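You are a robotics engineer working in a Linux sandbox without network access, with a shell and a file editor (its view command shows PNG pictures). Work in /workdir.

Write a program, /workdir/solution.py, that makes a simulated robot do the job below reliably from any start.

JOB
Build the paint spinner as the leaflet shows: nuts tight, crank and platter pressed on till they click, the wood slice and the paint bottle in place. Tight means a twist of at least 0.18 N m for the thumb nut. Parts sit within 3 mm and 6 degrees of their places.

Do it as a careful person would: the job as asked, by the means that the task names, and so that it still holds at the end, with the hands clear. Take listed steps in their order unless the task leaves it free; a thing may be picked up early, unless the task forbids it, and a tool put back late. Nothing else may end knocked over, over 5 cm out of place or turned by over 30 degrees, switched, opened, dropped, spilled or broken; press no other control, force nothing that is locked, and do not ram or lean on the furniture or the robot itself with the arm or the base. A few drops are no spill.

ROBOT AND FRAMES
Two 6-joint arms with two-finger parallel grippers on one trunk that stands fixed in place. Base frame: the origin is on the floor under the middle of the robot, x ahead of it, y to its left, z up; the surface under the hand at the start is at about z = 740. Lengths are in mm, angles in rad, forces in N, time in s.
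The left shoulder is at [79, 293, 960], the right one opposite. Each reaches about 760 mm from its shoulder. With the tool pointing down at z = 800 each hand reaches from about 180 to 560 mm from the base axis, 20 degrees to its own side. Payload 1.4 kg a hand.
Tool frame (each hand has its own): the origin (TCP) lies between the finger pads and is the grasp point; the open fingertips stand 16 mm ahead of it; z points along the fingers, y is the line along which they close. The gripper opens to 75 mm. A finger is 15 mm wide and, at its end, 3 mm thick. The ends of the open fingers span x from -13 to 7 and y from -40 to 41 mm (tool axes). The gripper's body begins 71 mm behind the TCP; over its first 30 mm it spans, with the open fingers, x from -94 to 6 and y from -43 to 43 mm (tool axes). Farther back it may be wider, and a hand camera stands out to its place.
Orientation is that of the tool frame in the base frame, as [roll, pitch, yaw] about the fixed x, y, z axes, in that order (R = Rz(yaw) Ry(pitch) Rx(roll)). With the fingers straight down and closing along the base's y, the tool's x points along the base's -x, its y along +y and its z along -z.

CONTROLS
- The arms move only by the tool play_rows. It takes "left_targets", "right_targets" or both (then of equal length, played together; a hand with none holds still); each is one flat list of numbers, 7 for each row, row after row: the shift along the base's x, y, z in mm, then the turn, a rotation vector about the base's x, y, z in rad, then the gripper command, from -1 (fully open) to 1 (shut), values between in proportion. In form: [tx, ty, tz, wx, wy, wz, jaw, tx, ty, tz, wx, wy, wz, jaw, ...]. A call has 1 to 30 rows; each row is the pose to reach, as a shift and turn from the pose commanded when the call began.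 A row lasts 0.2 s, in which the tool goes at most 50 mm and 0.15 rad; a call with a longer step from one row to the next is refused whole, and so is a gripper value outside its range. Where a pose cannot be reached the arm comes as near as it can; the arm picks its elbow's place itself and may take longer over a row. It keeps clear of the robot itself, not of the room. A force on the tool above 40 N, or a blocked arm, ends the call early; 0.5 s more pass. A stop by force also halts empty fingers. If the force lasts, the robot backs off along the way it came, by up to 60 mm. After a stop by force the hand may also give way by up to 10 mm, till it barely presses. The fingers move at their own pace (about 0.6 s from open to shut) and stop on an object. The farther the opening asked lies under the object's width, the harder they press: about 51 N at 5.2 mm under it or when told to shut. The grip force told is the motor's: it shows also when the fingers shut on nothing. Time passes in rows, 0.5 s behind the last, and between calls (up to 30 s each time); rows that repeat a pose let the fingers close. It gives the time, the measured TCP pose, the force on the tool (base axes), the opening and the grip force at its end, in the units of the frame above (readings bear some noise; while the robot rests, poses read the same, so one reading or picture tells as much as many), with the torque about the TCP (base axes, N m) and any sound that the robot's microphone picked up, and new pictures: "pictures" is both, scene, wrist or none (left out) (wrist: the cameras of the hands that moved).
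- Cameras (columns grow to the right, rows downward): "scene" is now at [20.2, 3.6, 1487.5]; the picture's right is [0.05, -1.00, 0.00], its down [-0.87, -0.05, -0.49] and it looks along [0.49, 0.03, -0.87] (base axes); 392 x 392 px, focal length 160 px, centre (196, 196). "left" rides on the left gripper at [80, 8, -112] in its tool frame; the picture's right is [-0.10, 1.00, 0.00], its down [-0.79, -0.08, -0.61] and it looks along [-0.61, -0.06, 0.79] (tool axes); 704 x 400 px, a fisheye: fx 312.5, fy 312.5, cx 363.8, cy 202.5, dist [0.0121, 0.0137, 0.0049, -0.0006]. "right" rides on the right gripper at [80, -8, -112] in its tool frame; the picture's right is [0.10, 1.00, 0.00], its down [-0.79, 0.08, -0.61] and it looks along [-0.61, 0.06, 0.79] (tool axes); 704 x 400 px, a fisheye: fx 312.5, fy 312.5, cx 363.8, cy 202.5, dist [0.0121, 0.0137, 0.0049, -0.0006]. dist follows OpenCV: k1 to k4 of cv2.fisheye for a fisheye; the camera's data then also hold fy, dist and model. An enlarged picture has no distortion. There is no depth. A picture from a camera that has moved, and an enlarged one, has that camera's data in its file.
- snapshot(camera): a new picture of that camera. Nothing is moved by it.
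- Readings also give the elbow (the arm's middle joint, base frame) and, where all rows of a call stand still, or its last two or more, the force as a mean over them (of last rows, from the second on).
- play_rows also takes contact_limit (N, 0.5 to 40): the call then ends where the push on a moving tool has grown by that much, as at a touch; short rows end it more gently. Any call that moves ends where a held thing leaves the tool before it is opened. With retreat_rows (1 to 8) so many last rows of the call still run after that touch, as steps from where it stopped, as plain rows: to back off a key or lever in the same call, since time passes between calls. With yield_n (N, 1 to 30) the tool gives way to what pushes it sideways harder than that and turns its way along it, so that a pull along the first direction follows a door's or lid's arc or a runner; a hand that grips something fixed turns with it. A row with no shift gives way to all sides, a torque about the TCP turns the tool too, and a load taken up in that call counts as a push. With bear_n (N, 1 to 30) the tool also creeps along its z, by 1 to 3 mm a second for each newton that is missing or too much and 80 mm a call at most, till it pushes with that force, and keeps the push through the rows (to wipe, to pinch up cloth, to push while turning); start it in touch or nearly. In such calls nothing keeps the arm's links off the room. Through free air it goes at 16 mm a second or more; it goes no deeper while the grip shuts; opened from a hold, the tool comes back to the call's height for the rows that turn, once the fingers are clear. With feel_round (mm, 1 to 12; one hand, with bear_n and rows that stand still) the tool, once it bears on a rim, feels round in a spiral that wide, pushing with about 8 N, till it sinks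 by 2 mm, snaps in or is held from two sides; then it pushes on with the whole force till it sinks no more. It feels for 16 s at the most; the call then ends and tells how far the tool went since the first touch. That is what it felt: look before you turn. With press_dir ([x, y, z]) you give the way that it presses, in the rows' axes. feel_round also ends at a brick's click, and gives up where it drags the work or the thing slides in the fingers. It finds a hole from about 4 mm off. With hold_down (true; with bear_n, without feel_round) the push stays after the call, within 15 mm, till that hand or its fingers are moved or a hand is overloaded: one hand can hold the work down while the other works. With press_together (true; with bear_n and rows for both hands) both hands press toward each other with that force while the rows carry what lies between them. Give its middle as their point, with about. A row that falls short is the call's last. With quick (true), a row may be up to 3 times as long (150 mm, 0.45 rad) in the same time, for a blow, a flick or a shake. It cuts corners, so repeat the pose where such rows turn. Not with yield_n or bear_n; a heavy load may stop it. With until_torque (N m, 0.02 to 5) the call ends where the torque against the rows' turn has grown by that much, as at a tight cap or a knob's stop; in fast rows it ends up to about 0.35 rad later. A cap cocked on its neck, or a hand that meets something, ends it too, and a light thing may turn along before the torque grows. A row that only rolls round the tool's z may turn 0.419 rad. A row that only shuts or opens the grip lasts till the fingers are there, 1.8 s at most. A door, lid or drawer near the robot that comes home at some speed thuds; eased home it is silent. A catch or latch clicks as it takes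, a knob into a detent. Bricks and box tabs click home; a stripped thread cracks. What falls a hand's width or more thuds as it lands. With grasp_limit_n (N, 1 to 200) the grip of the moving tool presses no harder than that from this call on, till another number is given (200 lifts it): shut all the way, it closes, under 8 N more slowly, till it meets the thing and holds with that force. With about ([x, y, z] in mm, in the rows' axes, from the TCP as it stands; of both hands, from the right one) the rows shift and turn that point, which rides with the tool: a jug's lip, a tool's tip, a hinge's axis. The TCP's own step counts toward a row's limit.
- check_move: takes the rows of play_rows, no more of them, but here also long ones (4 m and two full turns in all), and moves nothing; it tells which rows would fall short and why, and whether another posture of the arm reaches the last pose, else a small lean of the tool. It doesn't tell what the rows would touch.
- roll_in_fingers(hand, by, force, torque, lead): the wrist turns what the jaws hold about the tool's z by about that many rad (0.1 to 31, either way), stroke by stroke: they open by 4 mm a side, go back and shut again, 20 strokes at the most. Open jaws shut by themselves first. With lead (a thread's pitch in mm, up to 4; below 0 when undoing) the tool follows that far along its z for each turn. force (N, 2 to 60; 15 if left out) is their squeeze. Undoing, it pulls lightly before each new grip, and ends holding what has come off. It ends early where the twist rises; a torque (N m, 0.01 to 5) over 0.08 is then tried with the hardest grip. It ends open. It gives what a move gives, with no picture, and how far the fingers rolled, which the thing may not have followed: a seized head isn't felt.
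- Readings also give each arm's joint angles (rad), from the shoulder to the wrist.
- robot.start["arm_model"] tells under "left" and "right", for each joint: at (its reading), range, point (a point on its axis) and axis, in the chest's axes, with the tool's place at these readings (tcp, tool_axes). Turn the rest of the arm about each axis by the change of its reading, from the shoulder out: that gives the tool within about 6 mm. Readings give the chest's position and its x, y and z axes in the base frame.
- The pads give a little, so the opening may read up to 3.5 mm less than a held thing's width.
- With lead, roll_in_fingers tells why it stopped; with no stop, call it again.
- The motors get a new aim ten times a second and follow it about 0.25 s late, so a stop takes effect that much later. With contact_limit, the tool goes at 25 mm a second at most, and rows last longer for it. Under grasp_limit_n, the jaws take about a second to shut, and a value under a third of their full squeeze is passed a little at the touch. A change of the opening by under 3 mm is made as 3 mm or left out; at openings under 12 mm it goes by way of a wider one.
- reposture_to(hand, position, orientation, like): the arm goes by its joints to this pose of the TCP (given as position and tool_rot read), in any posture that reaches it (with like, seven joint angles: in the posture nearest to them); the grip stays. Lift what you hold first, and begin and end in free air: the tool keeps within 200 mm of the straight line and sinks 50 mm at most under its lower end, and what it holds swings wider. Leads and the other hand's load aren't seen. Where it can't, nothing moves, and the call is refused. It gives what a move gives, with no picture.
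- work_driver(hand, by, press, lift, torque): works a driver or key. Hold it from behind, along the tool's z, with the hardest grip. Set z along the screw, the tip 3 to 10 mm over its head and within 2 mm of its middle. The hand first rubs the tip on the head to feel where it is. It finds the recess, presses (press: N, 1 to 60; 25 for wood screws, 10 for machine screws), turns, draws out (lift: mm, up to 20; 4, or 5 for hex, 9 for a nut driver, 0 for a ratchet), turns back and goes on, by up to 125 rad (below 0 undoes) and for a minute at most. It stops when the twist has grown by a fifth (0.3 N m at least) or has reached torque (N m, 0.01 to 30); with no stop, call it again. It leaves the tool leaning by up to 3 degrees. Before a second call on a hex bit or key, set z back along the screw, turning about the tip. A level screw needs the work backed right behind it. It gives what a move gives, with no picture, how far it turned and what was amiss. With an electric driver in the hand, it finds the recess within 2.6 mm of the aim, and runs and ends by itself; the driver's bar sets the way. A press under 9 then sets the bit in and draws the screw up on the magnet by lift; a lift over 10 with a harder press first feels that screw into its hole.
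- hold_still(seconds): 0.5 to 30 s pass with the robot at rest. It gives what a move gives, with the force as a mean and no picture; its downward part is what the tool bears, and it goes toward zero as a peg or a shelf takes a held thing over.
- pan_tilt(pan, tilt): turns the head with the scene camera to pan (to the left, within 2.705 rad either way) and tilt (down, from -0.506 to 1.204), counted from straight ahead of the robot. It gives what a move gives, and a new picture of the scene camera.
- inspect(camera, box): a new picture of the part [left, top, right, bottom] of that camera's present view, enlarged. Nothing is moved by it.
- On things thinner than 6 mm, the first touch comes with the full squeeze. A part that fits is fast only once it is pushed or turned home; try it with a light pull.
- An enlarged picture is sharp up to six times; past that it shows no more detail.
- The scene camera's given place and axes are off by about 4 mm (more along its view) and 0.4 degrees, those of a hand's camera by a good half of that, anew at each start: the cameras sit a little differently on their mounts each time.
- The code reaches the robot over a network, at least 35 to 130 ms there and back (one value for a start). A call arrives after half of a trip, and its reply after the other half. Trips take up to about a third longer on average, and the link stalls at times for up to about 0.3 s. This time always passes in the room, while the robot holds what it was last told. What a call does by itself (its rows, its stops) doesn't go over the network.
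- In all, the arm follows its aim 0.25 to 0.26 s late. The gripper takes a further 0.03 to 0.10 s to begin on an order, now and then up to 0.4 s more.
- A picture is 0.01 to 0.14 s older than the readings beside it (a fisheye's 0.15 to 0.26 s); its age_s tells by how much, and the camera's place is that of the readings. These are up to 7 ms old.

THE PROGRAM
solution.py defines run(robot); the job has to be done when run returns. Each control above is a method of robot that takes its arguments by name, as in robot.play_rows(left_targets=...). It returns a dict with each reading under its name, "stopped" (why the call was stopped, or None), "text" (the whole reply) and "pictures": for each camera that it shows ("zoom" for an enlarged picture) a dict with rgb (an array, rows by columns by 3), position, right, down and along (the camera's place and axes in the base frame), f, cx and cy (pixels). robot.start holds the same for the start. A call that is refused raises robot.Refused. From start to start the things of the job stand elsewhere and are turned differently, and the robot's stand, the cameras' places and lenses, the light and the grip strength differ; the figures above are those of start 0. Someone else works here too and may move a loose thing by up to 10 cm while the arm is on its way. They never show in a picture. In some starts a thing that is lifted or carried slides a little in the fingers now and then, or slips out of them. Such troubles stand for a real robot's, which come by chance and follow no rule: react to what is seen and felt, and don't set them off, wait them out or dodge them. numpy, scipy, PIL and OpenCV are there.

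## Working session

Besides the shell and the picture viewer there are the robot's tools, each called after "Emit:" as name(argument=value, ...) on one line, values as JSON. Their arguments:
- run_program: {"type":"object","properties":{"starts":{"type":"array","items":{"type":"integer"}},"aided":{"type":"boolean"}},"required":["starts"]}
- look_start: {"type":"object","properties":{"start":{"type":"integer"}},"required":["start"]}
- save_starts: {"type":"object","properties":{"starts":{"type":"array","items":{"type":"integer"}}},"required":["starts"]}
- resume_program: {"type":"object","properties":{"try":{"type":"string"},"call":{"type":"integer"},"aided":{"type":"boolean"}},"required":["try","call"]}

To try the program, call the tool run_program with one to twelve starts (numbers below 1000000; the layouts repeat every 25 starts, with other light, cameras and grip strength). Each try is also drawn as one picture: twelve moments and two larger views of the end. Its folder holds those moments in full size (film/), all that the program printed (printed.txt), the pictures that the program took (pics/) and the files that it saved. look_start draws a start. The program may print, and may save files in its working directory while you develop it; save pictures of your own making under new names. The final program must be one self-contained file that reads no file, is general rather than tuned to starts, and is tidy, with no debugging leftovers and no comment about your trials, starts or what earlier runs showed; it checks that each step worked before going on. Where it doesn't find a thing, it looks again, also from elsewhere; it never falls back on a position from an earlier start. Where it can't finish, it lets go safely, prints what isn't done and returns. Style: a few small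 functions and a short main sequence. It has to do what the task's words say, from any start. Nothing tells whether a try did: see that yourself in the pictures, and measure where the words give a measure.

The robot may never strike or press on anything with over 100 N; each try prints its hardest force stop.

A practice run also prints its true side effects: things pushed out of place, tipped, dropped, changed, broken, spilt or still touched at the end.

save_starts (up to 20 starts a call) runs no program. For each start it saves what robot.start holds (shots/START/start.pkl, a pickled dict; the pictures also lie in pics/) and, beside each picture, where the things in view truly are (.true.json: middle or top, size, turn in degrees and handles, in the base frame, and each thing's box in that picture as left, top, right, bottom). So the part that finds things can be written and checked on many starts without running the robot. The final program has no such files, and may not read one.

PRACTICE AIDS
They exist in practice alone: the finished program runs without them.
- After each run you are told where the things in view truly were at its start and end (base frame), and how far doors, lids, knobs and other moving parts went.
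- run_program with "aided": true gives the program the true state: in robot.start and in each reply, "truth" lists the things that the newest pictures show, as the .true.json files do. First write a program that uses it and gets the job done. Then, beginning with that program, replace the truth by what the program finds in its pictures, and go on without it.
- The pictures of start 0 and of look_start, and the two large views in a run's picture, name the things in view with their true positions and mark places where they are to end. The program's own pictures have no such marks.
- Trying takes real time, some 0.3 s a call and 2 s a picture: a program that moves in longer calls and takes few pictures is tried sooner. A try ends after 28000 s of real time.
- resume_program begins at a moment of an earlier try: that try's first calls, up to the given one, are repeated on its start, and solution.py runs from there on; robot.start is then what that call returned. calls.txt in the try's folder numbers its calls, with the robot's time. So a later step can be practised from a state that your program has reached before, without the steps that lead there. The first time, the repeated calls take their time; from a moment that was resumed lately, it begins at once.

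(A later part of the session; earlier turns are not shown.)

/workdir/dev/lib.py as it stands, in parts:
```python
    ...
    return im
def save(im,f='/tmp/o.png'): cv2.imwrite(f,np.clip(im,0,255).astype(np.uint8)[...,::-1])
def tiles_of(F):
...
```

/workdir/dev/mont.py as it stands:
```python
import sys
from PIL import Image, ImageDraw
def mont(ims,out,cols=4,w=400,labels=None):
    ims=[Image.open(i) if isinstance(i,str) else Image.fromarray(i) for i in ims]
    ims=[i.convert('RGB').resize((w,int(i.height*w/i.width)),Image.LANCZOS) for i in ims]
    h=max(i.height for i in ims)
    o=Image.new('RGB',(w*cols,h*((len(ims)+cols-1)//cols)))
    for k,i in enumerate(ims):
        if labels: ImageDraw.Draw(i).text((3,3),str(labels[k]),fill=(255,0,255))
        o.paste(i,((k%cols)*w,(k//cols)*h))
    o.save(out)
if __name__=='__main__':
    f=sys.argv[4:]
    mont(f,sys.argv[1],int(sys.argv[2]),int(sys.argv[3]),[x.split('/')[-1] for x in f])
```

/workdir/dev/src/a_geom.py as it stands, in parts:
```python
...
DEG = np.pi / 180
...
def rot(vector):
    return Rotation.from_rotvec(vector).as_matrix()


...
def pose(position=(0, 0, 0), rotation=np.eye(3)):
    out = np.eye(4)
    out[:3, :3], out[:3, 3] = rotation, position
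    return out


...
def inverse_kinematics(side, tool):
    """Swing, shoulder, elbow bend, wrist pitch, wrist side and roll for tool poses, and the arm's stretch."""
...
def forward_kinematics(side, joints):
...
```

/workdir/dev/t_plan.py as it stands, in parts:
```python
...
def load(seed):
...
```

```bash
cd /workdir; sed -n 548,795p runs/030_start202/notes.txt | cut -c1-190 | grep -v survey | head -200
```

```text
 745 CARRY crank right 30.00 False [ 607.4 -367.2] [320. -60.] 13.22
 750   fix 750 ((279), 296) [-34.3  -0.9   2.9] [-6.3 -0.  -2.2]
 751   see crank [ 0.3  0.  -0.3] -0.67 ev0.58 0.65
 752   settle [6.9 3.5 2.1] [ 0.3 -0.6  0.2] [-1.7 -0.6 -6.5 -0.7  1.7  1.1]
 753   settle [ 3.1  1.1 -0.2] [ 0.1 -0.2 -0.1] [-0.6  3.8 -8.   2.6  2.6 -0.1]
 754   settle [ 3.1  0.6 -0.3] [ 0.1  0.  -0.1] [-0.2  6.3 -8.   3.8  2.6 -0.8]
 755   settle [3.3 0.9 0.2] [ 0.1  0.1 -0.1] [ 0.   8.  -8.   6.9  2.6 -1.5]
 758   fix 758 ((233), 242) [-34.2  -1.7   3.7] [-6.2  0.1 -2.2]
 759   see crank [ 0.1 -0.1 -0.3] -0.60 ev0.51 0.61
 760   settle [6.7 0.9 3.7] [ 0.1 -0.7 -0.1] [ 0.4  8.  -8.   8.   2.6 -2.3]
 761   settle [6.  0.6 3.6] [-0.  -0.7  0.1] [ 0.8  8.  -8.   8.   2.8 -3.4]
 762   settle [5.2 0.9 3. ] [-0.  -0.6  0.1] [ 1.2  8.  -8.   8.   2.8 -3.6]
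 763   settle [5.4 0.2 3.5] [-0.  -0.7  0.1] [ 1.6  8.  -8.   8.   3.  -3.8]
 763 SETBACK the fingers do not get round the crank
 763 RETRY 2
 777 CARRY crank right 37.00 False [ 607.2 -366.9] [320. -60.] 13.77
 780   fix 780 ((260), 286) [-33.3  -0.9   3.3] [-6.3  0.1 -2.2]
 781   see crank [ 0.3 -0.2 -0.3] -1.57 ev0.57 0.65
 782   settle [ 4.4 -1.9  2.1] [-0.2 -0.3 -0.1] [ 1.8  4.  -4.   4.   3.1 -3.9]
 783   settle [ 3.6 -0.1  1.9] [-0.  -0.6 -0.1] [ 1.5  6.3 -8.   6.4  2.7 -3.5]
 784   settle [1.6 0.4 0.9] [-0.1  0.   0.2] [ 1.5  7.1 -8.   5.5  2.6 -3.8]
 787   fix 787 ((188), 198) [-32.8  -0.7   3.5] [-6.3  0.3 -2. ]
 788   see crank [ 0.4 -0.1 -0.3] -0.15 ev0.46 0.62
 789   settle [4.7 0.8 3.3] [ 0.  -0.4  0.2] [ 1.5  7.1 -8.   5.5  2.6 -3.8]
 790   settle [ 4.9 -0.3  3.4] [ 0.  -0.6  0. ] [ 1.8  8.  -8.   7.6  3.  -3.8]
 791   settle [ 4.  -0.7  2.6] [-0.2 -0.4 -0. ] [ 1.8  8.  -8.   8.   3.3 -3.8]
 792   settle [ 4.3 -0.7  2.8] [-0.1 -0.5  0.1] [ 1.8  8.  -8.   8.   2.8 -3.5]
 792 SETBACK the fingers do not get round the crank
 792 RETRY 3
 806 CARRY crank right 42.00 False [ 607.2 -366.9] [320. -60.] 14.26
 809   fix 809 ((280), 297) [-32.8  -1.6   3.4] [-6.2  0.  -2.2]
 810   see crank [ 0.2 -0.2 -0.4] -1.93 ev0.57 0.66
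 811   settle [4.2 0.3 1.3] [ 0.  -0.3 -0. ] [ 1.8  4.  -4.   4.   2.8 -3.1]
 812   settle [ 3.8 -0.5  1.5] [ 0.  -0.5 -0.1] [ 2.   6.1 -8.   5.6  2.8 -3.5]
 813   settle [2.6 0.  1.1] [-0.1 -0.3  0. ] [ 1.9  7.5 -8.   5.5  2.7 -3.9]
 816   fix 816 ((176), 180) [-32.4  -1.9   3.7] [-6.2  0.2 -2.2]
 817   see crank [ 0.1 -0.   0. ] -0.13 ev0.43 0.65
 818   settle [ 4.8 -0.1  3.6] [-0.3 -0.6  0.1] [ 1.9  7.5 -8.   5.5  2.7 -3.9]
 819   settle [ 3.9 -0.   2.9] [-0.1 -0.4  0.1] [ 2.2  8.  -8.   6.2  2.2 -3.5]
 820   settle [ 3.8 -0.   2.9] [-0.1 -0.4  0.1] [ 2.3  8.  -8.   7.5  2.3 -3.3]
 821   settle [ 3.9 -0.3  2.9] [ 0.1 -0.4 -0.1] [ 2.4  8.  -8.   8.   2.4 -3. ]
 821 SETBACK the fingers do not get round the crank
 821 RETRY 4
 835 CARRY crank right 30.00 False [ 607.2 -366.9] [320. -60.] 14.63
 838   fix 838 ((266), 280) [-34.5  -0.9   3.1] [-6.3  0.  -2.2]
 839   see crank [ 0.4 -0.2 -0.4] -1.71 ev0.58 0.68
 840   settle [ 2.3 -1.1  1.2] [ 0.1  0.  -0.1] [ 2.3  4.  -4.   4.   2.6 -3.5]
 843   fix 843 ((214), 225) [-33.7  -1.3   3.4] [-6.2  0.2 -2.1]
 844   see crank [ 0.2 -0.1 -0.2] -0.49 ev0.52 0.63
 845   settle [ 7.2 -2.5  4.5] [-0.1 -1.  -0.1] [ 2.3  4.  -4.   4.   2.6 -3.5]
 846   settle [ 3.8 -0.3  3.5] [ 0.  -0.4 -0. ] [ 1.7  6.2 -8.   5.1  2.7 -3.1]
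 847   settle [ 4.2 -0.   3.5] [-0.1 -0.6  0.1] [ 1.6  7.3 -8.   7.3  2.9 -3.3]
 848   settle [ 4.2 -0.3  3.5] [-0.1 -0.6  0.1] [ 1.8  8.  -8.   8.   2.8 -3.1]
 848 SETBACK the fingers do not get round the crank
 848 RETRY 5
 862 CARRY crank right 47.00 False [ 607.3 -366.9] [320. -60.] 15.11
 865   fix 865 ((252), 264) [-32.6  -1.7   3.4] [-6.2  0.1 -2.2]
 866   see crank [ 0.2 -0.2 -0.4] -2.31 ev0.55 0.67
 867   settle [ 5.5 -0.5  3. ] [-0.  -0.6 -0. ] [ 1.8  4.  -4.   4.   2.8 -2.8]
 868   settle [ 3.2 -0.3  1.2] [-0.1 -0.3  0.1] [ 1.8  5.7 -8.   5.1  2.8 -2.9]
 869   settle [ 2.9 -0.1  0.9] [ 0.  -0.2  0. ] [ 1.8  7.  -8.   5.8  2.8 -2.5]
 872   fix 872 ((117), 120) [-32.4  -1.8   3.5] [-6.2  0.1 -2.2]
 873   see crank [ 0.1  0.1 -0. ] -0.24 ev0.40 0.63
 874   settle [ 5.2 -0.6  2.6] [-0.2 -0.6  0. ] [ 1.8  7.  -8.   5.8  2.8 -2.5]
 875   settle [ 3.3 -0.   2.1] [-0.  -0.5  0. ] [ 1.9  8.  -8.   6.   2.5 -2.2]
 876   settle [ 3.3 -0.   2.2] [-0.  -0.5  0. ] [ 1.9  8.  -8.   6.   2.6 -2.2]
 877   settle [ 3.1 -0.5  2.2] [-0.  -0.5  0. ] [ 2.   8.  -8.   6.   2.7 -2.3]
 878  width 56.80 54.20 [-1.5, -0.1, 0.9]
 880   fix 880 ((77), 80) [-32.5  -1.5   3.7] [-6.2  0.1 -2.2]
 881   see crank [-0.3  0.2  0. ] 0.74 ev0.43 0.70
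 881  picked [-4.2  0.3 -0.1] [-0.6 -0.4 -0.6]
 884   fix 884 ((121), 128) [-31.8  -5.6   2.7] [-6.3 -0.  -2. ]
 885   grasp [0.3 0.1 0.1] [-0.5  0.2  0.1] 0.67 56.80
 886   settle [6.5 1.2 3.7] [ 0.5 -0.6 -0.3] [ 1.9  8.  -8.   6.   2.8 -2.1]
 887   settle [4.5 1.6 3.1] [ 0.4 -0.5 -0.2] [-0.3  7.6 -8.   5.6  3.1 -0.9]
 888   settle [ 2.2 -0.5 -0.1] [0.  0.1 0. ] [-1.5  7.1 -8.   5.7  3.1 -0.3]
 894   fix 894 ((161), 167) [-31.8  -6.7   2.6] [-6.3  0.1 -1.9]
 895   see crank [ 2.6  2.3 -0.2] 0.38 ev0.49 0.61
 895 CARRY crank left 0.00 True [325.3 -53.1] [394.2 196.6] 1.96
 900   fix 900 ((348), 359) [ 1.7 -4.7 -4.4] [ 2.6  3.  -0.7]
 901   see crank [ 1.2  0.1 -0. ] 2.20 ev0.76 0.67
 902   settle [-4.3  3.5 -2.8] [ 0.3  0.4 -0.1] [-0.3 -3.6 -4.3 -0.8 -1.6 -4.2]
 903   settle [-0.7 -0.   0.3] [-0.1  0.1  0.1] [-0.7 -6.1  3.  -3.8 -2.1 -4. ]
 906   fix 906 ((365), 367) [ 1.8 -4.1 -3.9] [ 2.6  2.9 -0.8]
 907   see crank [-0.2  0.  -0.1] -0.02 ev0.71 0.67
 908   settle [ 0.8 -0.9  0.2] [-0.3 -0.   0.1] [-0.7 -6.1  3.  -3.8 -2.1 -4. ]
 909  width 35.00 53.80 [-0.5, 0.9, 0.4]
 911   fix 911 ((321), 327) [ 2.  -3.5 -4.3] [ 2.6  2.9 -0.7]
 912   see crank [-0.  -0.7  0.1] -0.53 ev0.69 0.65
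 912  picked [-0.6 -0.1 -1.3] [0.2 0.1 0.5]
 916   fix 916 ((296), 309) [ 1.7 -5.3 -1.2] [ 2.1  2.  -1.1]
 917   grasp [ 0.9  0.1 -1.1] [-0.2  0.4  0.6] 0.67 35.00
 917   see base [ 0.  -0.2 -0.3] -0.15 ev0.57 0.68
 917  hover [ 6.3  1.1 27.6] [ 0.  -1.2 -1.2]
 918   settle [ 1.1  1.1 -0.3] [ 0.3 -0.4  0.3] [-0.7 -6.1  3.  -3.8 -2.1 -4. ]
 919   settle [0.8 0.7 0.6] [ 0.2 -0.1  0.1] [-0.7 -6.6  3.7 -5.2 -0.7 -3.2]
 921   fix 921 ((356), 361) [ 1.9 -5.  -0.9] [ 2.1  2.  -1. ]
 922   grasp [ 0.1  0.1 -0.2] [-0.  -0.1 -0. ] 0.69 35.00
 922   see base [ 0.1 -0.   0. ] 0.06 ev0.63 0.68
 922  hover [ 0.9 -0.3  6.9] [-0.1 -0.2 -0.1]
 923   settle [ 0.4  1.5 -0.8] [0.1 0.  0.2] [-0.7 -6.6  3.7 -5.2 -0.7 -3.2]
 924   settle [-0.4  0.5 -0.7] [ 0.3  0.  -0. ] [ 0.  -6.1  3.7 -5.5 -0.3 -3.3]
 925   slant [ 0.1  1.  -0. ] [ 0.2 -2.7  4.8] [0.1, 0.2, 8.7]
 926   drawn [ 0.6 -0.1  3.5] [-0.6, -2.2, 3.3]
 927   stood [ 0.5 -2.7 -0.3] [-2.1, 0.3, 1.1]
 932   fix 932 ((318), 328) [ 2.  -3.5 -0.8] [ 2.2  1.9 -0.8]
 933   see base [0.2 0.3 0.1] 0.23 ev0.56 0.65
 933  SEATED crank [1.  0.7 2.4] 1.25 0.48 0.77
 934 CHECKPOINT 12 resume call 934
 934 WORK point to push on left 0.00 1.85
 937   fix 937 ((337), 349) [ 1.9 -3.9 -0.8] [ 2.   2.2 -0.6]
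 938   see base [ 0.3 -0.1 -0.4] -0.17 ev0.62 0.67
 938  SEATED crank [-0.   0.4  1.4] 1.15 -0.17 0.61
 939   settle [-1.   0.9  0.2] [-0.1  0.1  0. ] [ 0.  -6.1  3.7 -5.5 -0.3 -3.3]
 940   press [ -0.  -0. -10.] [ 1.  -0.3 -2.1] [-0.2 -0.2  0. ] [1.2 0.1 6. ] [0.01, 0.04, 0.01]
 941   press [  1.1   0.1 -19. ] [ 1.5 -0.2 -2.8] [-0.2 -0.2  0. ] [ 0.2 -0.5 11.1] [0.08, 0.04, -0.02]
 942   press [  1.3  -0.4 -28. ] [ 1.5 -0.6 -3.3] [-0.2 -0.1  0.1] [ 1.2 -0.3 15.2] [0.06, 0.14, 0.01]
 943   press [  2.3  -0.6 -37. ] [ 1.5 -0.9 -4.2] [-0.2 -0.2  0.1] [-0.6 -0.6 18.9] [0.06, 0.15, -0.04]
 944   TEXT heard: snap
 944   press [  1.8  -1.2 -46. ] [ 1.2 -0.7 -5.9] [-0.2 -0.2  0.1] [-1.   0.8 22.1] [0.1, 0.17, 0.0]
 947   fix 947 ((334), 347) [ 1.6 -5.5 -1.7] [ 2.   2.4 -0.8]
 948   see base [ 0.  -0.  -0.1] -0.01 ev0.62 0.67
 948  SEATED crank [-0.1  0.   0.4] 1.15 -0.26 0.61
 949 CHECKPOINT 12 resume call 949
 949 CARRY splash guard right 20.00 True [ 597.8 -202.8] [385.1  88.5] 4.39
 953   fix 953 ((349), 367) [-35.5  -2.4   2.8] [-6.1 -0.1 -2.2]
 954   see splash guard [-0.4  0.3 -0.3] 0.78 ev0.55 0.64
 955   settle [ 6.8 -1.   3.8] [ 0.4 -1.2  0. ] [ 1.9  8.  -8.   6.   2.8 -2.1]
 956   settle [3.7 1.3 6.8] [ 0.  -0.6  0.1] [ 1.   8.  -8.   5.1  3.8 -1.4]
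 957   settle [6.6 0.7 7.8] [ 0.2 -1.2 -0.3] [ 1.3  8.  -8.   8.   3.8 -1.4]
 958   settle [5.4 0.  5.9] [ 0.1 -1.1 -0.1] [ 1.3  8.  -8.   8.   3.7 -2.3]
 961   fix 961 ((322), 334) [-36.4  -1.    3.1] [-6.3 -0.1 -1.9]
 962   see splash guard [-0.2 -0.3 -0.1] 0.55 ev0.58 0.65
 963   settle [7.4 1.  4.3] [ 0.2 -0.9  0.1] [ 1.   8.  -8.   8.   3.6 -2.4]
 964   settle [5.4 1.  2.9] [ 0.2 -1.   0.1] [ 1.   8.  -8.   8.   4.1 -2.1]
 965   settle [5.3 1.  4.5] [ 0.2 -0.7 -0.1] [ 1.   8.  -8.   7.5  4.3 -1.9]
 966   settle [5.8 0.9 4.4] [-0.  -0.9 -0. ] [ 1.   8.  -8.   8.   4.7 -2.3]
 966 SETBACK the fingers do not get round the splash guard
 966 RETRY 2
 980 CARRY splash guard right 20.00 True [ 598.1 -203.2] [385.1  88.4] 4.50
 984   fix 984 ((297), 331) [-36.9  -3.8   2.3] [-6.4 -0.  -2.3]
 985   see splash guard [-1.1  0.7 -0.5] 2.07 ev0.74 0.73
 986   settle [5.5 1.6 0. ] [-0.  -0.2 -0.1] [ 1.2  4.  -4.   4.   4.  -2.6]
 987   settle [4.9 1.4 0.8] [-0.  -0.2 -0. ] [ 1.5  8.  -8.   8.   3.7 -3.2]
 988   settle [4.9 1.4 0.8] [-0.  -0.2 -0. ] [ 1.6  8.  -8.   8.   3.5 -3.3]
 989   settle [5.1 1.5 0.8] [-0.  -0.2 -0. ] [ 1.8  8.  -8.   8.   3.2 -3.5]
 992   fix 992 ((273), 305) [-37.1  -4.8   2.9] [-6.4  0.  -2.3]
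 993   see splash guard [-0.1 -0.1 -0. ] 0.05 ev0.70 0.67
 994   settle [5.6 0.9 0.8] [ 0.2 -0.1 -0.1] [ 2.   8.  -8.   8.   3.  -3.7]
 995   settle [5.1 1.1 2. ] [ 0.1 -0.5  0.2] [ 1.8  8.  -8.   8.   3.4 -3.7]
 996   settle [4.8 1.2 2. ] [-0.  -0.3 -0.1] [ 1.7  8.  -8.   8.   3.7 -3. ]
 997   settle [5.2 0.6 1.9] [ 0.1 -0.6 -0.1] [ 1.9  8.  -8.   8.   3.2 -3.5]
 997 SETBACK the fingers do not get round the splash guard
 997 RETRY 3
1012 CARRY splash guard right 20.00 True [ 598.1 -203.2] [384.9  88.4] 6.05
1015   fix 1015 ((346), 357) [-37.5  -1.9   2.3] [-6.2 -0.1 -2. ]
1016   see splash guard [-1.   0.4 -0.3] 1.84 ev0.59 0.69
1017   settle [ 3.8  1.7 -2.9] [ 0.1 -0.1  0.2] [ 1.8  4.  -4.   4.   3.  -3.8]
1018   settle [ 4.5  0.7 -0.7] [ 0.1 -0.4 -0.1] [ 2.2  8.  -8.   7.   3.3 -3.7]
1019   settle [ 4.6  0.  -0.4] [ 0.2 -0.3 -0.1] [ 2.1  8.  -8.   8.   3.5 -4.2]
1020   settle [ 4.9  1.1 -0.5] [ 0.1 -0.2  0.2] [ 1.8  8.  -8.   8.   4.  -4.5]
1023   fix 1023 ((321), 327) [-36.9  -1.5   3.1] [-6.3 -0.1 -2. ]
1024   see splash guard [-0. -0.  0.] 0.78 ev0.61 0.68
1025   settle [5.4 0.5 1.9] [ 0.1 -0.7  0.3] [ 1.9  8.  -8.   8.   4.3 -4.1]
1026   settle [5.1 0.5 2. ] [ 0.2 -0.7  0.3] [ 1.8  8.  -8.   8.   4.8 -2.8]
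1027   settle [5.1 0.5 2. ] [ 0.2 -0.7  0.3] [ 1.5  8.  -8.   8.   5.7 -1.8]
1028   settle [5.1 0.5 2. ] [ 0.2 -0.7  0.2] [ 1.3  8.  -8.   8.   6.5 -0.8]
1028 SETBACK the fingers do not get round the splash guard
1028 RETRY 4
1042 CARRY splash guard right 20.00 True [ 598.1 -203.2] [384.9  88.4] 5.94
1046   fix 1046 ((309), 338) [-36.9  -3.5   2.6] [-6.3  0.  -2.2]
1047   see splash guard [-1.   0.7 -0.5] -1.43 ev0.73 0.70
1048   settle [ 6.   2.6 -0.2] [-0.3 -0.  -0.1] [ 1.1  4.  -4.   4.   4.  -0. ]
1049   settle [5.7 1.1 0.6] [-0.1 -0.  -0.1] [ 1.9  8.  -8.   8.   2.8 -0.8]
1050   settle [5.6 1.  0.6] [-0.1 -0.  -0.1] [ 1.9  8.  -8.   8.   2.4 -1.2]
1051   settle [5.6 1.  0.7] [-0.1 -0.  -0.1] [ 1.9  8.  -8.   8.   2.1 -1.5]
1054   fix 1054 ((311), 326) [-36.3  -4.8   3. ] [-6.4  0.1 -2.3]
1055   see splash guard [-0.1 -0.1  0.1] 0.34 ev0.66 0.65
1056   settle [7.1 0.4 2.2] [ 0.2 -0.4 -0.2] [ 1.9  8.  -8.   8.   1.7 -1.9]
1057   settle [5.5 1.1 1.6] [ 0.2 -0.5  0. ] [ 1.3  8.  -8.   8.   2.1 -2.1]
1058   settle [5.3 1.  1.3] [ 0.2 -0.5  0. ] [ 1.2  8.  -8.   8.   2.5 -1.8]
1059   settle [5.3 1.5 1.6] [ 0.2 -0.5  0. ] [ 1.   8.  -8.   8.   2.9 -1.6]
1059 SETBACK the fingers do not get round the splash guard
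1059 RETRY 5
1074 CARRY splash guard right 30.00 True [ 596.  -202.4] [384.9  88.4] 6.64
1077   fix 1077 ((306), 316) [-34.4  -1.4   3. ] [-6.3 -0.1 -2.1]
1078   see splash guard [ 0.6 -0.1 -0.3] 1.18 ev0.58 0.66
1079   settle [5.2 0.5 1.2] [ 0.4 -0.5  0.2] [ 1.   4.  -4.   4.   3.3 -1.5]
1080   settle [4.3 0.8 1.1] [ 0.2 -0.4  0. ] [ 0.5  6.6 -8.   4.7  5.2 -1. ]
1081   settle [4.1 0.7 0.9] [ 0.2 -0.2 -0.1] [ 0.5  8.  -8.   5.6  5.8 -1.1]
1082   settle [4.  0.5 1. ] [-0.  -0.3 -0.1] [ 0.4  8.  -8.   7.9  6.3 -1.6]
1085   fix 1085 ((251), 272) [-34.1  -0.5   3.3] [-6.2  0.1 -2. ]
1086   see splash guard [-0.1  0.   0.1] 0.73 ev0.56 0.60
1087   settle [6.5 1.1 2.1] [ 0.1 -0.7  0.1] [ 0.6  8.  -8.   8.   5.8 -1.9]
1088   settle [5.7 0.8 2.4] [ 0.2 -0.6 -0.1] [ 0.7  8.  -8.   8.   6.2 -1.9]
1089   settle [4.7 0.8 2. ] [-0.  -0.6 -0.1] [ 0.6  8.  -8.   8.   6.6 -2.4]
1090   settle [3.7 0.4 2.2] [-0.1 -0.5  0.1] [ 0.8  8.  -8.   8.   6.1 -2.9]
1091  width 2.00 53.90 [-1.2, -0.9, 1.4]
1093   fix 1093 ((281), 300) [-34.3  -0.9   3.3] [-6.3 -0.  -2. ]
1094   see splash guard [-4.2 -0.6  1. ] 3.44 ev0.52 0.52
```

```bash
cd /workdir; cat dev/jl.py; python dev/jl.py runs/030_start202 right 748 764; python dev/jl.py runs/030_start202 right 984 998
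```

```text
exec(open('dev/lib.py').read())
run,side,a,b=sys.argv[1],sys.argv[2],int(sys.argv[3]),int(sys.argv[4])
L=pickle.load(open(run+'/log.pkl','rb'))[0]
for i in range(a,min(b+1,len(L))):
    e=L[i]; r=e[2]
    if e[0]=='play_rows' and side+'_targets' in e[1]:
        t=np.reshape(e[1][side+'_targets'],(-1,7))
        print(i,len(t),t[-1,:3].round(0),'pos',r[side+'_position'],'j',np.round(r[side+'_joint angles'],2),'F',r[side+'_contact_force'],'w',r[side+'_width'])
748 19 [ 392.  170. -165.] pos [607.2, -351.4, 807.1] j [-0.09  1.02  0.    1.01  0.69  1.58 -0.02] F [-0.7, -0.5, 1.0] w 72.1
752 3 [-0. -9. -9.] pos [605.4, -357.3, 795.1] j [-0.1   1.05  0.    1.    0.69  1.59 -0.02] F [-1.3, 1.1, -0.6] w 72.1
753 3 [2. 5. 3.] pos [609.2, -355.0, 797.3] j [-0.09  1.06  0.    0.97  0.7   1.58 -0.02] F [-3.3, 0.7, -0.4] w 72.1
754 2 [-1.  0. -1.] pos [609.3, -354.5, 797.3] j [-0.09  1.05  0.    0.98  0.7   1.58 -0.02] F [-4.2, 0.6, 0.6] w 72.1
755 2 [-1.  0. -1.] pos [609.1, -354.8, 796.8] j [-0.09  1.05  0.    0.98  0.69  1.58 -0.02] F [-0.2, 0.0, 0.8] w 72.1
756 6 [ -3.   0. -37.] pos [602.6, -353.9, 757.5] j [-0.09  1.1   0.    1.04  0.61  1.58 -0.02] F [-2.5, 0.5, 1.8] w 72.1
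760 4 [ -1.  -1. -13.] pos [606.0, -354.5, 748.4] j [-0.09  1.13  0.    1.04  0.58  1.59 -0.01] F [0.8, -0.4, 0.7] w 72.1
761 3 [3. 0. 5.] pos [606.7, -354.2, 748.6] j [-0.09  1.13  0.    1.03  0.58  1.59 -0.  ] F [-5.1, -0.6, 0.6] w 72.1
762 3 [ 0.  0. -0.] pos [607.5, -354.5, 749.1] j [-0.09  1.13  0.    1.03  0.58  1.59 -0.  ] F [-1.3, -0.5, 0.4] w 72.1
763 3 [ 0.  0. -0.] pos [607.3, -353.8, 748.6] j [-0.09  1.13  0.    1.03  0.58  1.59 -0.  ] F [-4.1, -0.7, 1.2] w 72.1
764 3 [0. 0. 0.] pos [607.7, -354.0, 748.9] j [-0.09  1.13  0.    1.03  0.58  1.59 -0.  ] F [-0.7, 0.6, 0.3] w 75.1
986 3 [1. 2. 0.] pos [555.5, -184.7, 799.0] j [ 0.21  1.12  0.    0.82  1.08  1.3  -0.88] F [-1.2, -1.2, -0.8] w 17.3
987 2 [-1. -0. -4.] pos [556.1, -184.5, 798.2] j [ 0.21  1.12  0.    0.82  1.08  1.31 -0.87] F [-1.2, -0.3, -0.1] w 17.3
988 2 [-0. -0. -0.] pos [556.1, -184.5, 798.2] j [ 0.21  1.12  0.    0.82  1.08  1.31 -0.87] F [-2.3, -0.4, 0.4] w 17.3
989 2 [ 0. -0. -0.] pos [555.9, -184.6, 798.2] j [ 0.21  1.12  0.    0.82  1.08  1.31 -0.87] F [-1.3, 0.2, 1.3] w 17.3
990 3 [  2.   1. -15.] pos [556.9, -184.1, 782.4] j [ 0.21  1.14  0.    0.83  1.04  1.31 -0.87] F [-1.7, 0.0, 0.1] w 17.3
994 3 [ -5.  -0. -16.] pos [555.5, -183.5, 772.1] j [ 0.21  1.14  0.    0.87  1.    1.31 -0.87] F [-0.4, -0.2, 0.5] w 17.3
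995 2 [3. 0. 4.] pos [556.0, -183.7, 771.0] j [ 0.21  1.16  0.    0.85  1.02  1.31 -0.87] F [1.5, 0.3, 0.3] w 17.3
996 2 [0. 0. 0.] pos [556.3, -183.7, 770.9] j [ 0.21  1.16  0.    0.85  1.01  1.3  -0.87] F [1.1, -0.3, 0.3] w 17.3
997 2 [-0. -0. -0.] pos [555.9, -183.2, 771.1] j [ 0.21  1.16  0.    0.85  1.02  1.3  -0.87] F [-0.6, -0.7, -0.1] w 17.3
998 3 [0. 0. 0.] pos [555.9, -182.9, 769.9] j [ 0.21  1.16  0.    0.86  1.01  1.3  -0.87] F [-0.2, 0.1, 0.1] w 31.3
```

```bash
cd /workdir; cat > /tmp/a.py <<'E'
exec(open('/workdir/dev/lib.py').read())
L=pickle.load(open('runs/030_start202/log.pkl','rb'))[0]
def rd(r,s): return pose(r[s+'_position'],Rotation.from_euler('xyz',r[s+'_tool_rot']).as_matrix())
# integrate commanded pose
for side in ('right',):
    aim=rd(L[0][2],side)
    for i,e in enumerate(L):
        if i and e[0]=='play_rows' and side+'_targets' in e[1]:
            t=np.reshape(e[1][side+'_targets'],(-1,7))[-1]
            aim=pose(aim[:3,3]+t[:3],rot(t[3:6])@aim[:3,:3])
            r=e[2]
            if r['stopped']: aim=rd(r,side)
            ja,sa=inverse_kinematics(side,aim); jr,sr=inverse_kinematics(side,rd(r,side))
            if 745<i<765 or 984<i<998 or 1290<i<1330 or 560<i<575: print(i,'aim-read',(aim-rd(r,side))[:3,3],'dj mrad',(ja-jr)*1e3,'j',jr,'stretch %.0f %.0f'%(sa,sr), r['text'][:0])
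E
python /tmp/a.py
```

```text
561 aim-read [-0.43 -1.03 -5.45] dj mrad [-3.03 15.69 -5.15 -1.21  4.28  5.19] j [ 0.35  0.91  1.03  0.91 -0.03 -0.13] stretch 450 449 
565 aim-read [ 3.07  1.83 -4.53] dj mrad [ -1.41  22.44 -23.41   1.13  10.34   9.82] j [ 0.35  0.93  1.02  0.89 -0.03 -0.12] stretch 454 451 
566 aim-read [ 0.85  0.99 -6.25] dj mrad [ -1.9   20.27 -11.51  -4.65  10.5    6.41] j [ 0.35  0.95  1.04  0.87 -0.03 -0.12] stretch 450 448 
570 aim-read [-0.74  0.75 -6.55] dj mrad [-1.48 16.32 -2.43 -8.55 11.14  5.71] j [ 0.35  0.97  1.04  0.84 -0.03 -0.11] stretch 448 448 
571 aim-read [ 3.05  0.34 -2.14] dj mrad [ -5.25  13.34 -17.04   1.01  10.87   4.64] j [ 0.35  0.98  1.03  0.83 -0.03 -0.11] stretch 451 449 
572 aim-read [ 1.85  0.34 -1.94] dj mrad [ -3.13  16.   -22.26  10.97   7.68   4.46] j [ 0.34  0.97  1.04  0.82 -0.02 -0.11] stretch 451 448 
748 aim-read [ 3.71  3.19 -8.27] dj mrad [  2.71  47.09 -60.64  28.56  13.48   5.51] j [-0.09  1.02  0.77  0.69 -0.01  0.02] stretch 484 479 
752 aim-read [ 5.21  0.56 -5.18] dj mrad [  0.77  34.47 -45.78  10.94   2.06  -6.78] j [-0.1   1.05  0.75  0.69 -0.02  0.02] stretch 484 480 
753 aim-read [ 3.73  3.65 -4.6 ] dj mrad [  4.48  29.51 -39.49  13.69   6.76  -8.58] j [-0.09  1.06  0.73  0.7  -0.01  0.02] stretch 486 482 
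754 aim-read [ 2.94  3.48 -6.03] dj mrad [  4.    36.75 -49.49  24.2    6.68  -9.35] j [-0.09  1.05  0.74  0.69 -0.01  0.02] stretch 486 481 
755 aim-read [ 2.14  4.04 -6.58] dj mrad [  4.85  39.95 -54.74  31.98   6.43 -10.62] j [-0.09  1.05  0.74  0.69 -0.01  0.02] stretch 486 481 
756 aim-read [ 5.92  3.54 -4.23] dj mrad [  5.12  36.63 -55.55  19.63   4.77 -10.61] j [-0.09  1.1   0.8   0.6  -0.01  0.02] stretch 481 475 
760 aim-read [ 1.46  3.32 -8.2 ] dj mrad [  5.46  35.45 -39.69  17.31  -0.64 -12.51] j [-0.09  1.13  0.8   0.58 -0.02  0.01] stretch 480 476 
761 aim-read [ 4.22  3.27 -3.71] dj mrad [  5.62  31.31 -48.27  20.95   0.69  -9.64] j [-0.09  1.13  0.79  0.58 -0.02  0.  ] stretch 481 477 
762 aim-read [ 3.45  3.94 -4.22] dj mrad [  6.36  31.35 -46.93  22.55   1.86  -9.33] j [-0.09  1.13  0.79  0.58 -0.02  0.  ] stretch 481 477 
763 aim-read [ 3.7   3.72 -3.72] dj mrad [  5.56  29.58 -45.03  20.42   3.41  -9.24] j [-0.09  1.13  0.79  0.58 -0.02  0.  ] stretch 481 477 
764 aim-read [ 3.3   3.92 -4.02] dj mrad [  5.87  32.43 -50.39  26.94   3.28  -9.53] j [-0.09  1.13  0.79  0.58 -0.02  0.  ] stretch 481 476 
986 aim-read [ 3.52  4.66 -1.83] dj mrad [  5.3   36.57 -63.88  28.73   6.51  -0.55] j [0.21 1.12 0.58 1.08 0.27 0.88] stretch 499 495 
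987 aim-read [ 1.95  4.02 -5.27] dj mrad [  5.4   51.77 -80.16  42.16   3.47  -6.43] j [0.21 1.12 0.57 1.09 0.27 0.87] stretch 501 495 
988 aim-read [ 1.95  3.7  -5.29] dj mrad [  5.59  51.77 -80.16  42.16   0.75  -8.62] j [0.21 1.12 0.57 1.09 0.27 0.87] stretch 501 495 
989 aim-read [ 2.2   3.46 -5.32] dj mrad [  5.89  53.24 -83.04  43.53  -2.    -9.41] j [0.21 1.12 0.58 1.08 0.27 0.87] stretch 501 495 
990 aim-read [ 3.46  3.51 -4.16] dj mrad [  5.55  42.81 -67.78  28.85  -2.23  -9.03] j [0.21 1.14 0.6  1.04 0.27 0.87] stretch 498 494 
994 aim-read [-0.26  2.44 -9.86] dj mrad [  3.72  53.55 -66.04  34.91   1.77  -8.82] j [0.21 1.15 0.63 1.   0.26 0.87] stretch 496 491 
995 aim-read [ 2.04  2.99 -4.26] dj mrad [  2.57  40.   -61.79  30.77   6.15  -5.34] j [0.21 1.16 0.61 1.02 0.26 0.87] stretch 497 493 
996 aim-read [ 2.03  3.13 -4.16] dj mrad [  3.32  43.14 -68.5   36.8    5.29  -1.89] j [0.21 1.16 0.61 1.01 0.27 0.88] stretch 497 492 
997 aim-read [ 2.21  2.62 -4.4 ] dj mrad [  3.31  37.71 -56.89  26.     1.22  -7.42] j [0.21 1.16 0.6  1.02 0.27 0.87] stretch 497 493 
1294 aim-read [ 0.96  1.13 -7.54] dj mrad [ -0.75  29.3  -17.25   5.47   6.07  -4.18] j [ 0.24  0.51  1.51  0.47 -0.    0.03] stretch 379 376 
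1298 aim-read [ 1.8   0.63 -5.82] dj mrad [ -0.12  21.83 -10.64  -4.01  -0.27  -6.48] j [ 0.24  0.53  1.53  0.45 -0.02 -0.  ] stretch 375 373 
1299 aim-read [ 5.8   3.44 -1.79] dj mrad [  3.94  21.08 -24.62  -1.71  -0.06  -5.42] j [ 0.24  0.53  1.52  0.44 -0.02 -0.  ] stretch 378 373 
1300 aim-read [ 5.89  3.6  -1.75] dj mrad [  4.34  21.   -24.49  -2.43  -0.29  -5.37] j [ 0.24  0.53  1.52  0.44 -0.02 -0.  ] stretch 378 373 
1301 aim-read [ 5.8   2.15 -2.01] dj mrad [  1.35  20.99 -23.61  -1.92  -1.54  -7.71] j [ 0.25  0.53  1.52  0.44 -0.02 -0.  ] stretch 378 374 
1302 aim-read [ 2.13  0.52 -6.54] dj mrad [ -2.24  28.38 -20.92   3.81   5.44  -0.73] j [ 0.25  0.62  1.6   0.27 -0.03 -0.01] stretch 363 359 
1306 aim-read [ 1.45  0.52 -5.83] dj mrad [ -1.73  23.46 -15.68   0.99   4.23  -3.81] j [ 0.26  0.66  1.6   0.25 -0.06 -0.06] stretch 362 359 
1307 aim-read [ 5.32  1.11 -2.32] dj mrad [ -4.11  21.36 -27.6    6.2    8.61  -1.97] j [ 0.26  0.66  1.6   0.25 -0.06 -0.06] stretch 366 361 
1308 aim-read [ 4.07  0.97 -2.9 ] dj mrad [ -3.51  21.43 -25.85   8.44   8.09  -2.  ] j [ 0.26  0.66  1.59  0.25 -0.06 -0.06] stretch 366 361 
1309 aim-read [ 5.5   1.38 -2.59] dj mrad [ -2.72  21.33 -25.41   1.53   6.71  -0.39] j [ 0.26  0.66  1.59  0.25 -0.06 -0.06] stretch 366 361 
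1310 aim-read [ 5.4   0.78 -2.89] dj mrad [ -4.78  21.23 -23.74  -0.18   8.73  -0.32] j [ 0.26  0.66  1.59  0.25 -0.06 -0.06] stretch 366 361 
1314 aim-read [ 4.74 -0.25 -6.21] dj mrad [-10.9   23.18  -9.17 -13.14   5.47   5.87] j [ 0.88  0.53  1.62  0.4  -0.18 -0.29] stretch 358 356 
1318 aim-read [ 6.68  4.87 -2.03] dj mrad [-11.01  19.06 -20.47 -14.27  16.55   2.55] j [ 0.88  0.58  1.6   0.37 -0.18 -0.29] stretch 363 359 
1319 aim-read [7.86 4.13 2.86] dj mrad [-11.06   7.63 -22.85  -3.9    9.53   6.09] j [ 0.87  0.58  1.61  0.35 -0.17 -0.28] stretch 363 359 
1320 aim-read [8.38 4.06 3.94] dj mrad [-11.62   4.15 -21.25  -5.35   8.14   5.05] j [ 0.87  0.58  1.6   0.36 -0.17 -0.29] stretch 363 359 
1321 aim-read [8.32 4.42 6.41] dj mrad [-11.09  -4.76 -16.17  -8.58   8.63   5.03] j [ 0.87  0.58  1.6   0.36 -0.17 -0.28] stretch 363 360 
1325 aim-read [5.81 2.7  3.96] dj mrad [-7.77 -3.36 -8.85 -8.5   4.15  2.47] j [ 0.87  0.57  1.62  0.35 -0.17 -0.29] stretch 359 357 
1326 aim-read [7.93 5.21 1.02] dj mrad [ -7.44  14.9  -26.12  -7.26   5.16   9.24] j [ 0.87  0.57  1.61  0.35 -0.17 -0.29] stretch 362 357 
1327 aim-read [ 6.56  3.59 -2.49] dj mrad [ -8.12  21.24 -22.25  -9.01   7.     9.83] j [ 0.87  0.57  1.61  0.35 -0.17 -0.29] stretch 362 358 
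1328 aim-read [ 4.75  2.31 -2.9 ] dj mrad [ -8.4   21.04 -22.34   0.72   9.28   2.92] j [ 0.87  0.57  1.61  0.34 -0.17 -0.28] stretch 362 358 
```

```bash
cd /workdir; cat > /tmp/a.py <<'E'
exec(open('/workdir/dev/lib.py').read())
L=pickle.load(open('runs/030_start202/log.pkl','rb'))[0]
n=0
for i,e in enumerate(L):
    if i and e[2].get('stopped'):
        print(i,e[2]['stopped'],{k:v for k,v in e[1].items() if 'targets' not in k}, [k for k in e[1] if 'targets' in k])
        if n==0: print(e[2]['text']); print(e[2].keys())
        n+=1
E
python /tmp/a.py; sed -n 520,548p runs/030_start202/notes.txt | cut -c1-200
```

```text
547 stopped in row 15 (left hand): the torque grew by the amount asked; the commanded pose is now the measured one {'until_torque': 0.3} ['left_targets']
time_s: 848.8
left_position: [404.5, 255.5, 809.7]
left_tool_rot: [3.135, 0.07, 2.229]
left_contact_force: [-0.7, 1.0, -1.9]
left_moment: [-0.12, 0.21, -0.05]
left_width: 23.1
left_gripper_force: 54.0
left_joint angles: [0.192, 0.529, 0.0, 1.848, 0.709, 1.531, -0.719]
left_elbow: [209.9, 271.2, 1188.0]
right_position: [199.9, -543.4, 958.2]
right_tool_rot: [3.14, -0.002, 2.236]
right_contact_force: [-0.5, -0.6, -0.2]
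right_moment: [-0.01, 0.03, -0.05]
right_width: 75.1
right_gripper_force: 0.1
right_joint angles: [-1.03, 0.202, 0.0, 1.688, 1.253, 1.569, -0.124]
right_elbow: [97.8, -363.0, 1219.0]
left joints allow a turn about the tool's z of: [1.222, -2.967]
chest position: [0.0, -0.2, 960.0]
chest axes: [[1.0, 0.0, 0.0], [0.0, 1.0, 0.0], [0.0, 0.0, 1.0]]
head pan, tilt: [0.002, 0.998]
stopped in row 15 (left hand): the torque grew by the amount asked; the commanded pose is now the measured one
dict_keys(['stopped', 'text', 'time_s', 'left_position', 'left_tool_rot', 'left_contact_force', 'left_moment', 'left_width', 'left_gripper_force', 'left_joint angles', 'left_elbow', 'right_position', 'right_tool_rot', 'right_contact_force', 'right_moment', 'right_width', 'right_gripper_force', 'right_joint angles', 'right_elbow', "left joints allow a turn about the tool's z of", 'chest position', 'chest axes', 'head pan, tilt', 'stopped in row 15 (left hand)', 'pictures'])
733 stopped in row 9 (left hand): the torque grew by the amount asked; the commanded pose is now the measured one {'until_torque': 0.3} ['left_targets']
 701   settle [-0.1  0.8 -2.2] [-0.1  0.2 -0.1] [-0.3 -3.6 -4.3 -0.8 -1.6 -4.2]
 702   stroke 24.80 [ 0.4 -0.4 -2. ] [-0.6, -0.9, 2.6] [ 1.5  0.6 -0.4]
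 703   stroked False 24.80 [-0.3 -0.3 53.9] [-2.4  0.2 -3. ] [3.0, -4.6, 1.6] [2.5 3.  1.1]
 707   settle [-0.   1.1 -2.4] [ 0.2 -0.  -0.1] [-0.3 -3.6 -4.3 -0.8 -1.6 -4.2]
 708   stroke 23.80 [ 0.9 -0.4 -1.7] [-1.2, 0.6, 1.4] [ 0.6 -0.7  0. ]
 709   stroked False 23.10 [-0.2 -0.7 54.1] [-2.4  0.  -2.8] [4.1, -3.9, 1.7] [1.9 3.  0.5]
 714   fix 714 ((330), 336) [ 1.1 -5.8 -2.8] [ 2.5  2.6 -1.1]
 715   see base [-0.2 -0.1  0. ] -0.01 ev0.59 0.67
 715  SEATED thumb nut [0.1 0.4 1.8] 1.10 0.42 0.74
 716   settle [-0.2  0.7 -1.6] [0.  0.2 0. ] [-0.3 -3.6 -4.3 -0.8 -1.6 -4.2]
 717   stroke 24.50 [ 0.1 -0.1 -0.3] [-2.8, 1.0, 1.0] [-0.1 -0.4 -0.3]
 719   stroked False 24.10 [-0.1 -0.3 53.7] [-2.7  0.3 -1. ] [1.6, -0.6, 0.7] [ 0.  -0.7  0.5]
 723   settle [ 0.1  0.4 -1.6] [ 0.   0.1 -0.1] [-0.3 -3.6 -4.3 -0.8 -1.6 -4.2]
 724   stroke 24.80 [ 0.2 -0.3 -1.6] [-1.1, -0.6, 2.2] [ 1.   0.2 -0.5]
 726   stroked False 24.80 [-0.2 -0.3 53.8] [-2.3  0.8 -2.3] [1.6, -2.4, 1.6] [0.5 1.3 0.6]
 730   settle [ 0.  -0.9 -0.5] [ 0.1 -0.  -0.1] [-0.3 -3.6 -4.3 -0.8 -1.6 -4.2]
 731   stroke 24.10 [-0.4  0.2 -0.8] [-2.1, 0.0, 1.9] [ 1.3 -0.3 -0.4]
 733   TEXT stopped in row 9 (left hand): the torque grew by the amount asked; the commanded pose is now the measured one
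 734   turn 1.72 [-0.1 -0.1  0.3] [0.6 2.  1.8] [2.3, -2.2, 0.2]
 735   turn 3.44 [-0.2 -0.1  1.1] [-0.2  0.1  3. ] [1.7, -1.7, 0.2]
 736   turn 5.16 [-0.1 -0.2  2.6] [ 0.3 -0.5  3.5] [1.6, -1.7, -0.3]
 737   turn 6.88 [ 0.  -0.2  4.1] [ 0.  -0.3  3.6] [1.5, -1.7, -0.5]
 738   turn 8.59 [-0.  -0.2  5.7] [-0.5 -1.1  3.7] [1.2, -1.8, -1.0]
 738   stroked True 23.10 [ 0.7 -1.  11.8] [-2.5 -0.4 -2.3] [1.2, -1.8, -1.0] [-0.5 -1.1  3.7]
 742   fix 742 ((329), 338) [ 0.9 -5.9 -2.9] [ 2.5  2.5 -1.1]
 743   see base [-0.1  0.   0.1] -0.04 ev0.61 0.65
 743  SEATED thumb nut [0.2 0.3 0.7] 1.13 -16.33 0.74
 745 CHECKPOINT 11 resume call 745
 745 CARRY crank right 30.00 False [ 607.4 -367.2] [320. -60.] 13.22
```

```bash
cd /workdir; cat > /tmp/a.py <<'E'
exec(open('/workdir/dev/lib.py').read())
import re,matplotlib; matplotlib.use('Agg'); import matplotlib.pyplot as plt
def rd(r,s): return pose(r[s+'_position'],Rotation.from_euler('xyz',r[s+'_tool_rot']).as_matrix())
runs=sorted(glob.glob('runs/030_start2*'))
fig,ax=plt.subplots(4,6,figsize=(22,13)); ax=ax.ravel()
for n,run in enumerate(runs):
    L=pickle.load(open(run+'/log.pkl','rb'))[0]
    D=[]
    for line in open(run+'/notes.txt'):
        if 'settle' not in line: continue
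        i=int(line.split()[0]); a=[np.array(x.split(),float) for x in re.findall(r'\[([^\]]*)\]',line)]
        e=L[i]; side='left' if 'left_targets' in e[1] else 'right'
        T=rd(e[2],side); j,s=inverse_kinematics(side,T)
        if np.abs(a[2]).max()>8.1: continue
        G=pose(T[:3,3]+a[0],rot(a[1]*DEG)@T[:3,:3]); jg,sg=inverse_kinematics(side,G)
        _,sc=inverse_kinematics(side,forward_kinematics(side,jg+a[2]*1e-3))
        D.append((i,side=='left',s,sc-s))
    D=np.array(D)
    if not len(D): continue
    for k,c in ((1,'b'),(0,'r')):
        d=D[D[:,1]==k]; ax[2*n].plot(d[:,2],d[:,3],c+'.'); ax[2*n+1].plot(d[:,0],d[:,3],c+'.')
    for q in (0,1): ax[2*n+q].set_ylim(-5,8); ax[2*n+q].grid(); ax[2*n+q].set_title(run[-3:])
plt.tight_layout(); plt.savefig('/tmp/o.png',dpi=70)
E
python /tmp/a.py
```

```text
Traceback (most recent call last):
  File "/tmp/a.py", line 2, in <module>
    import re,matplotlib; matplotlib.use('Agg'); import matplotlib.pyplot as plt
    ^^^^^^^^^^^^^^^^^^^^
ModuleNotFoundError: No module named 'matplotlib'
```

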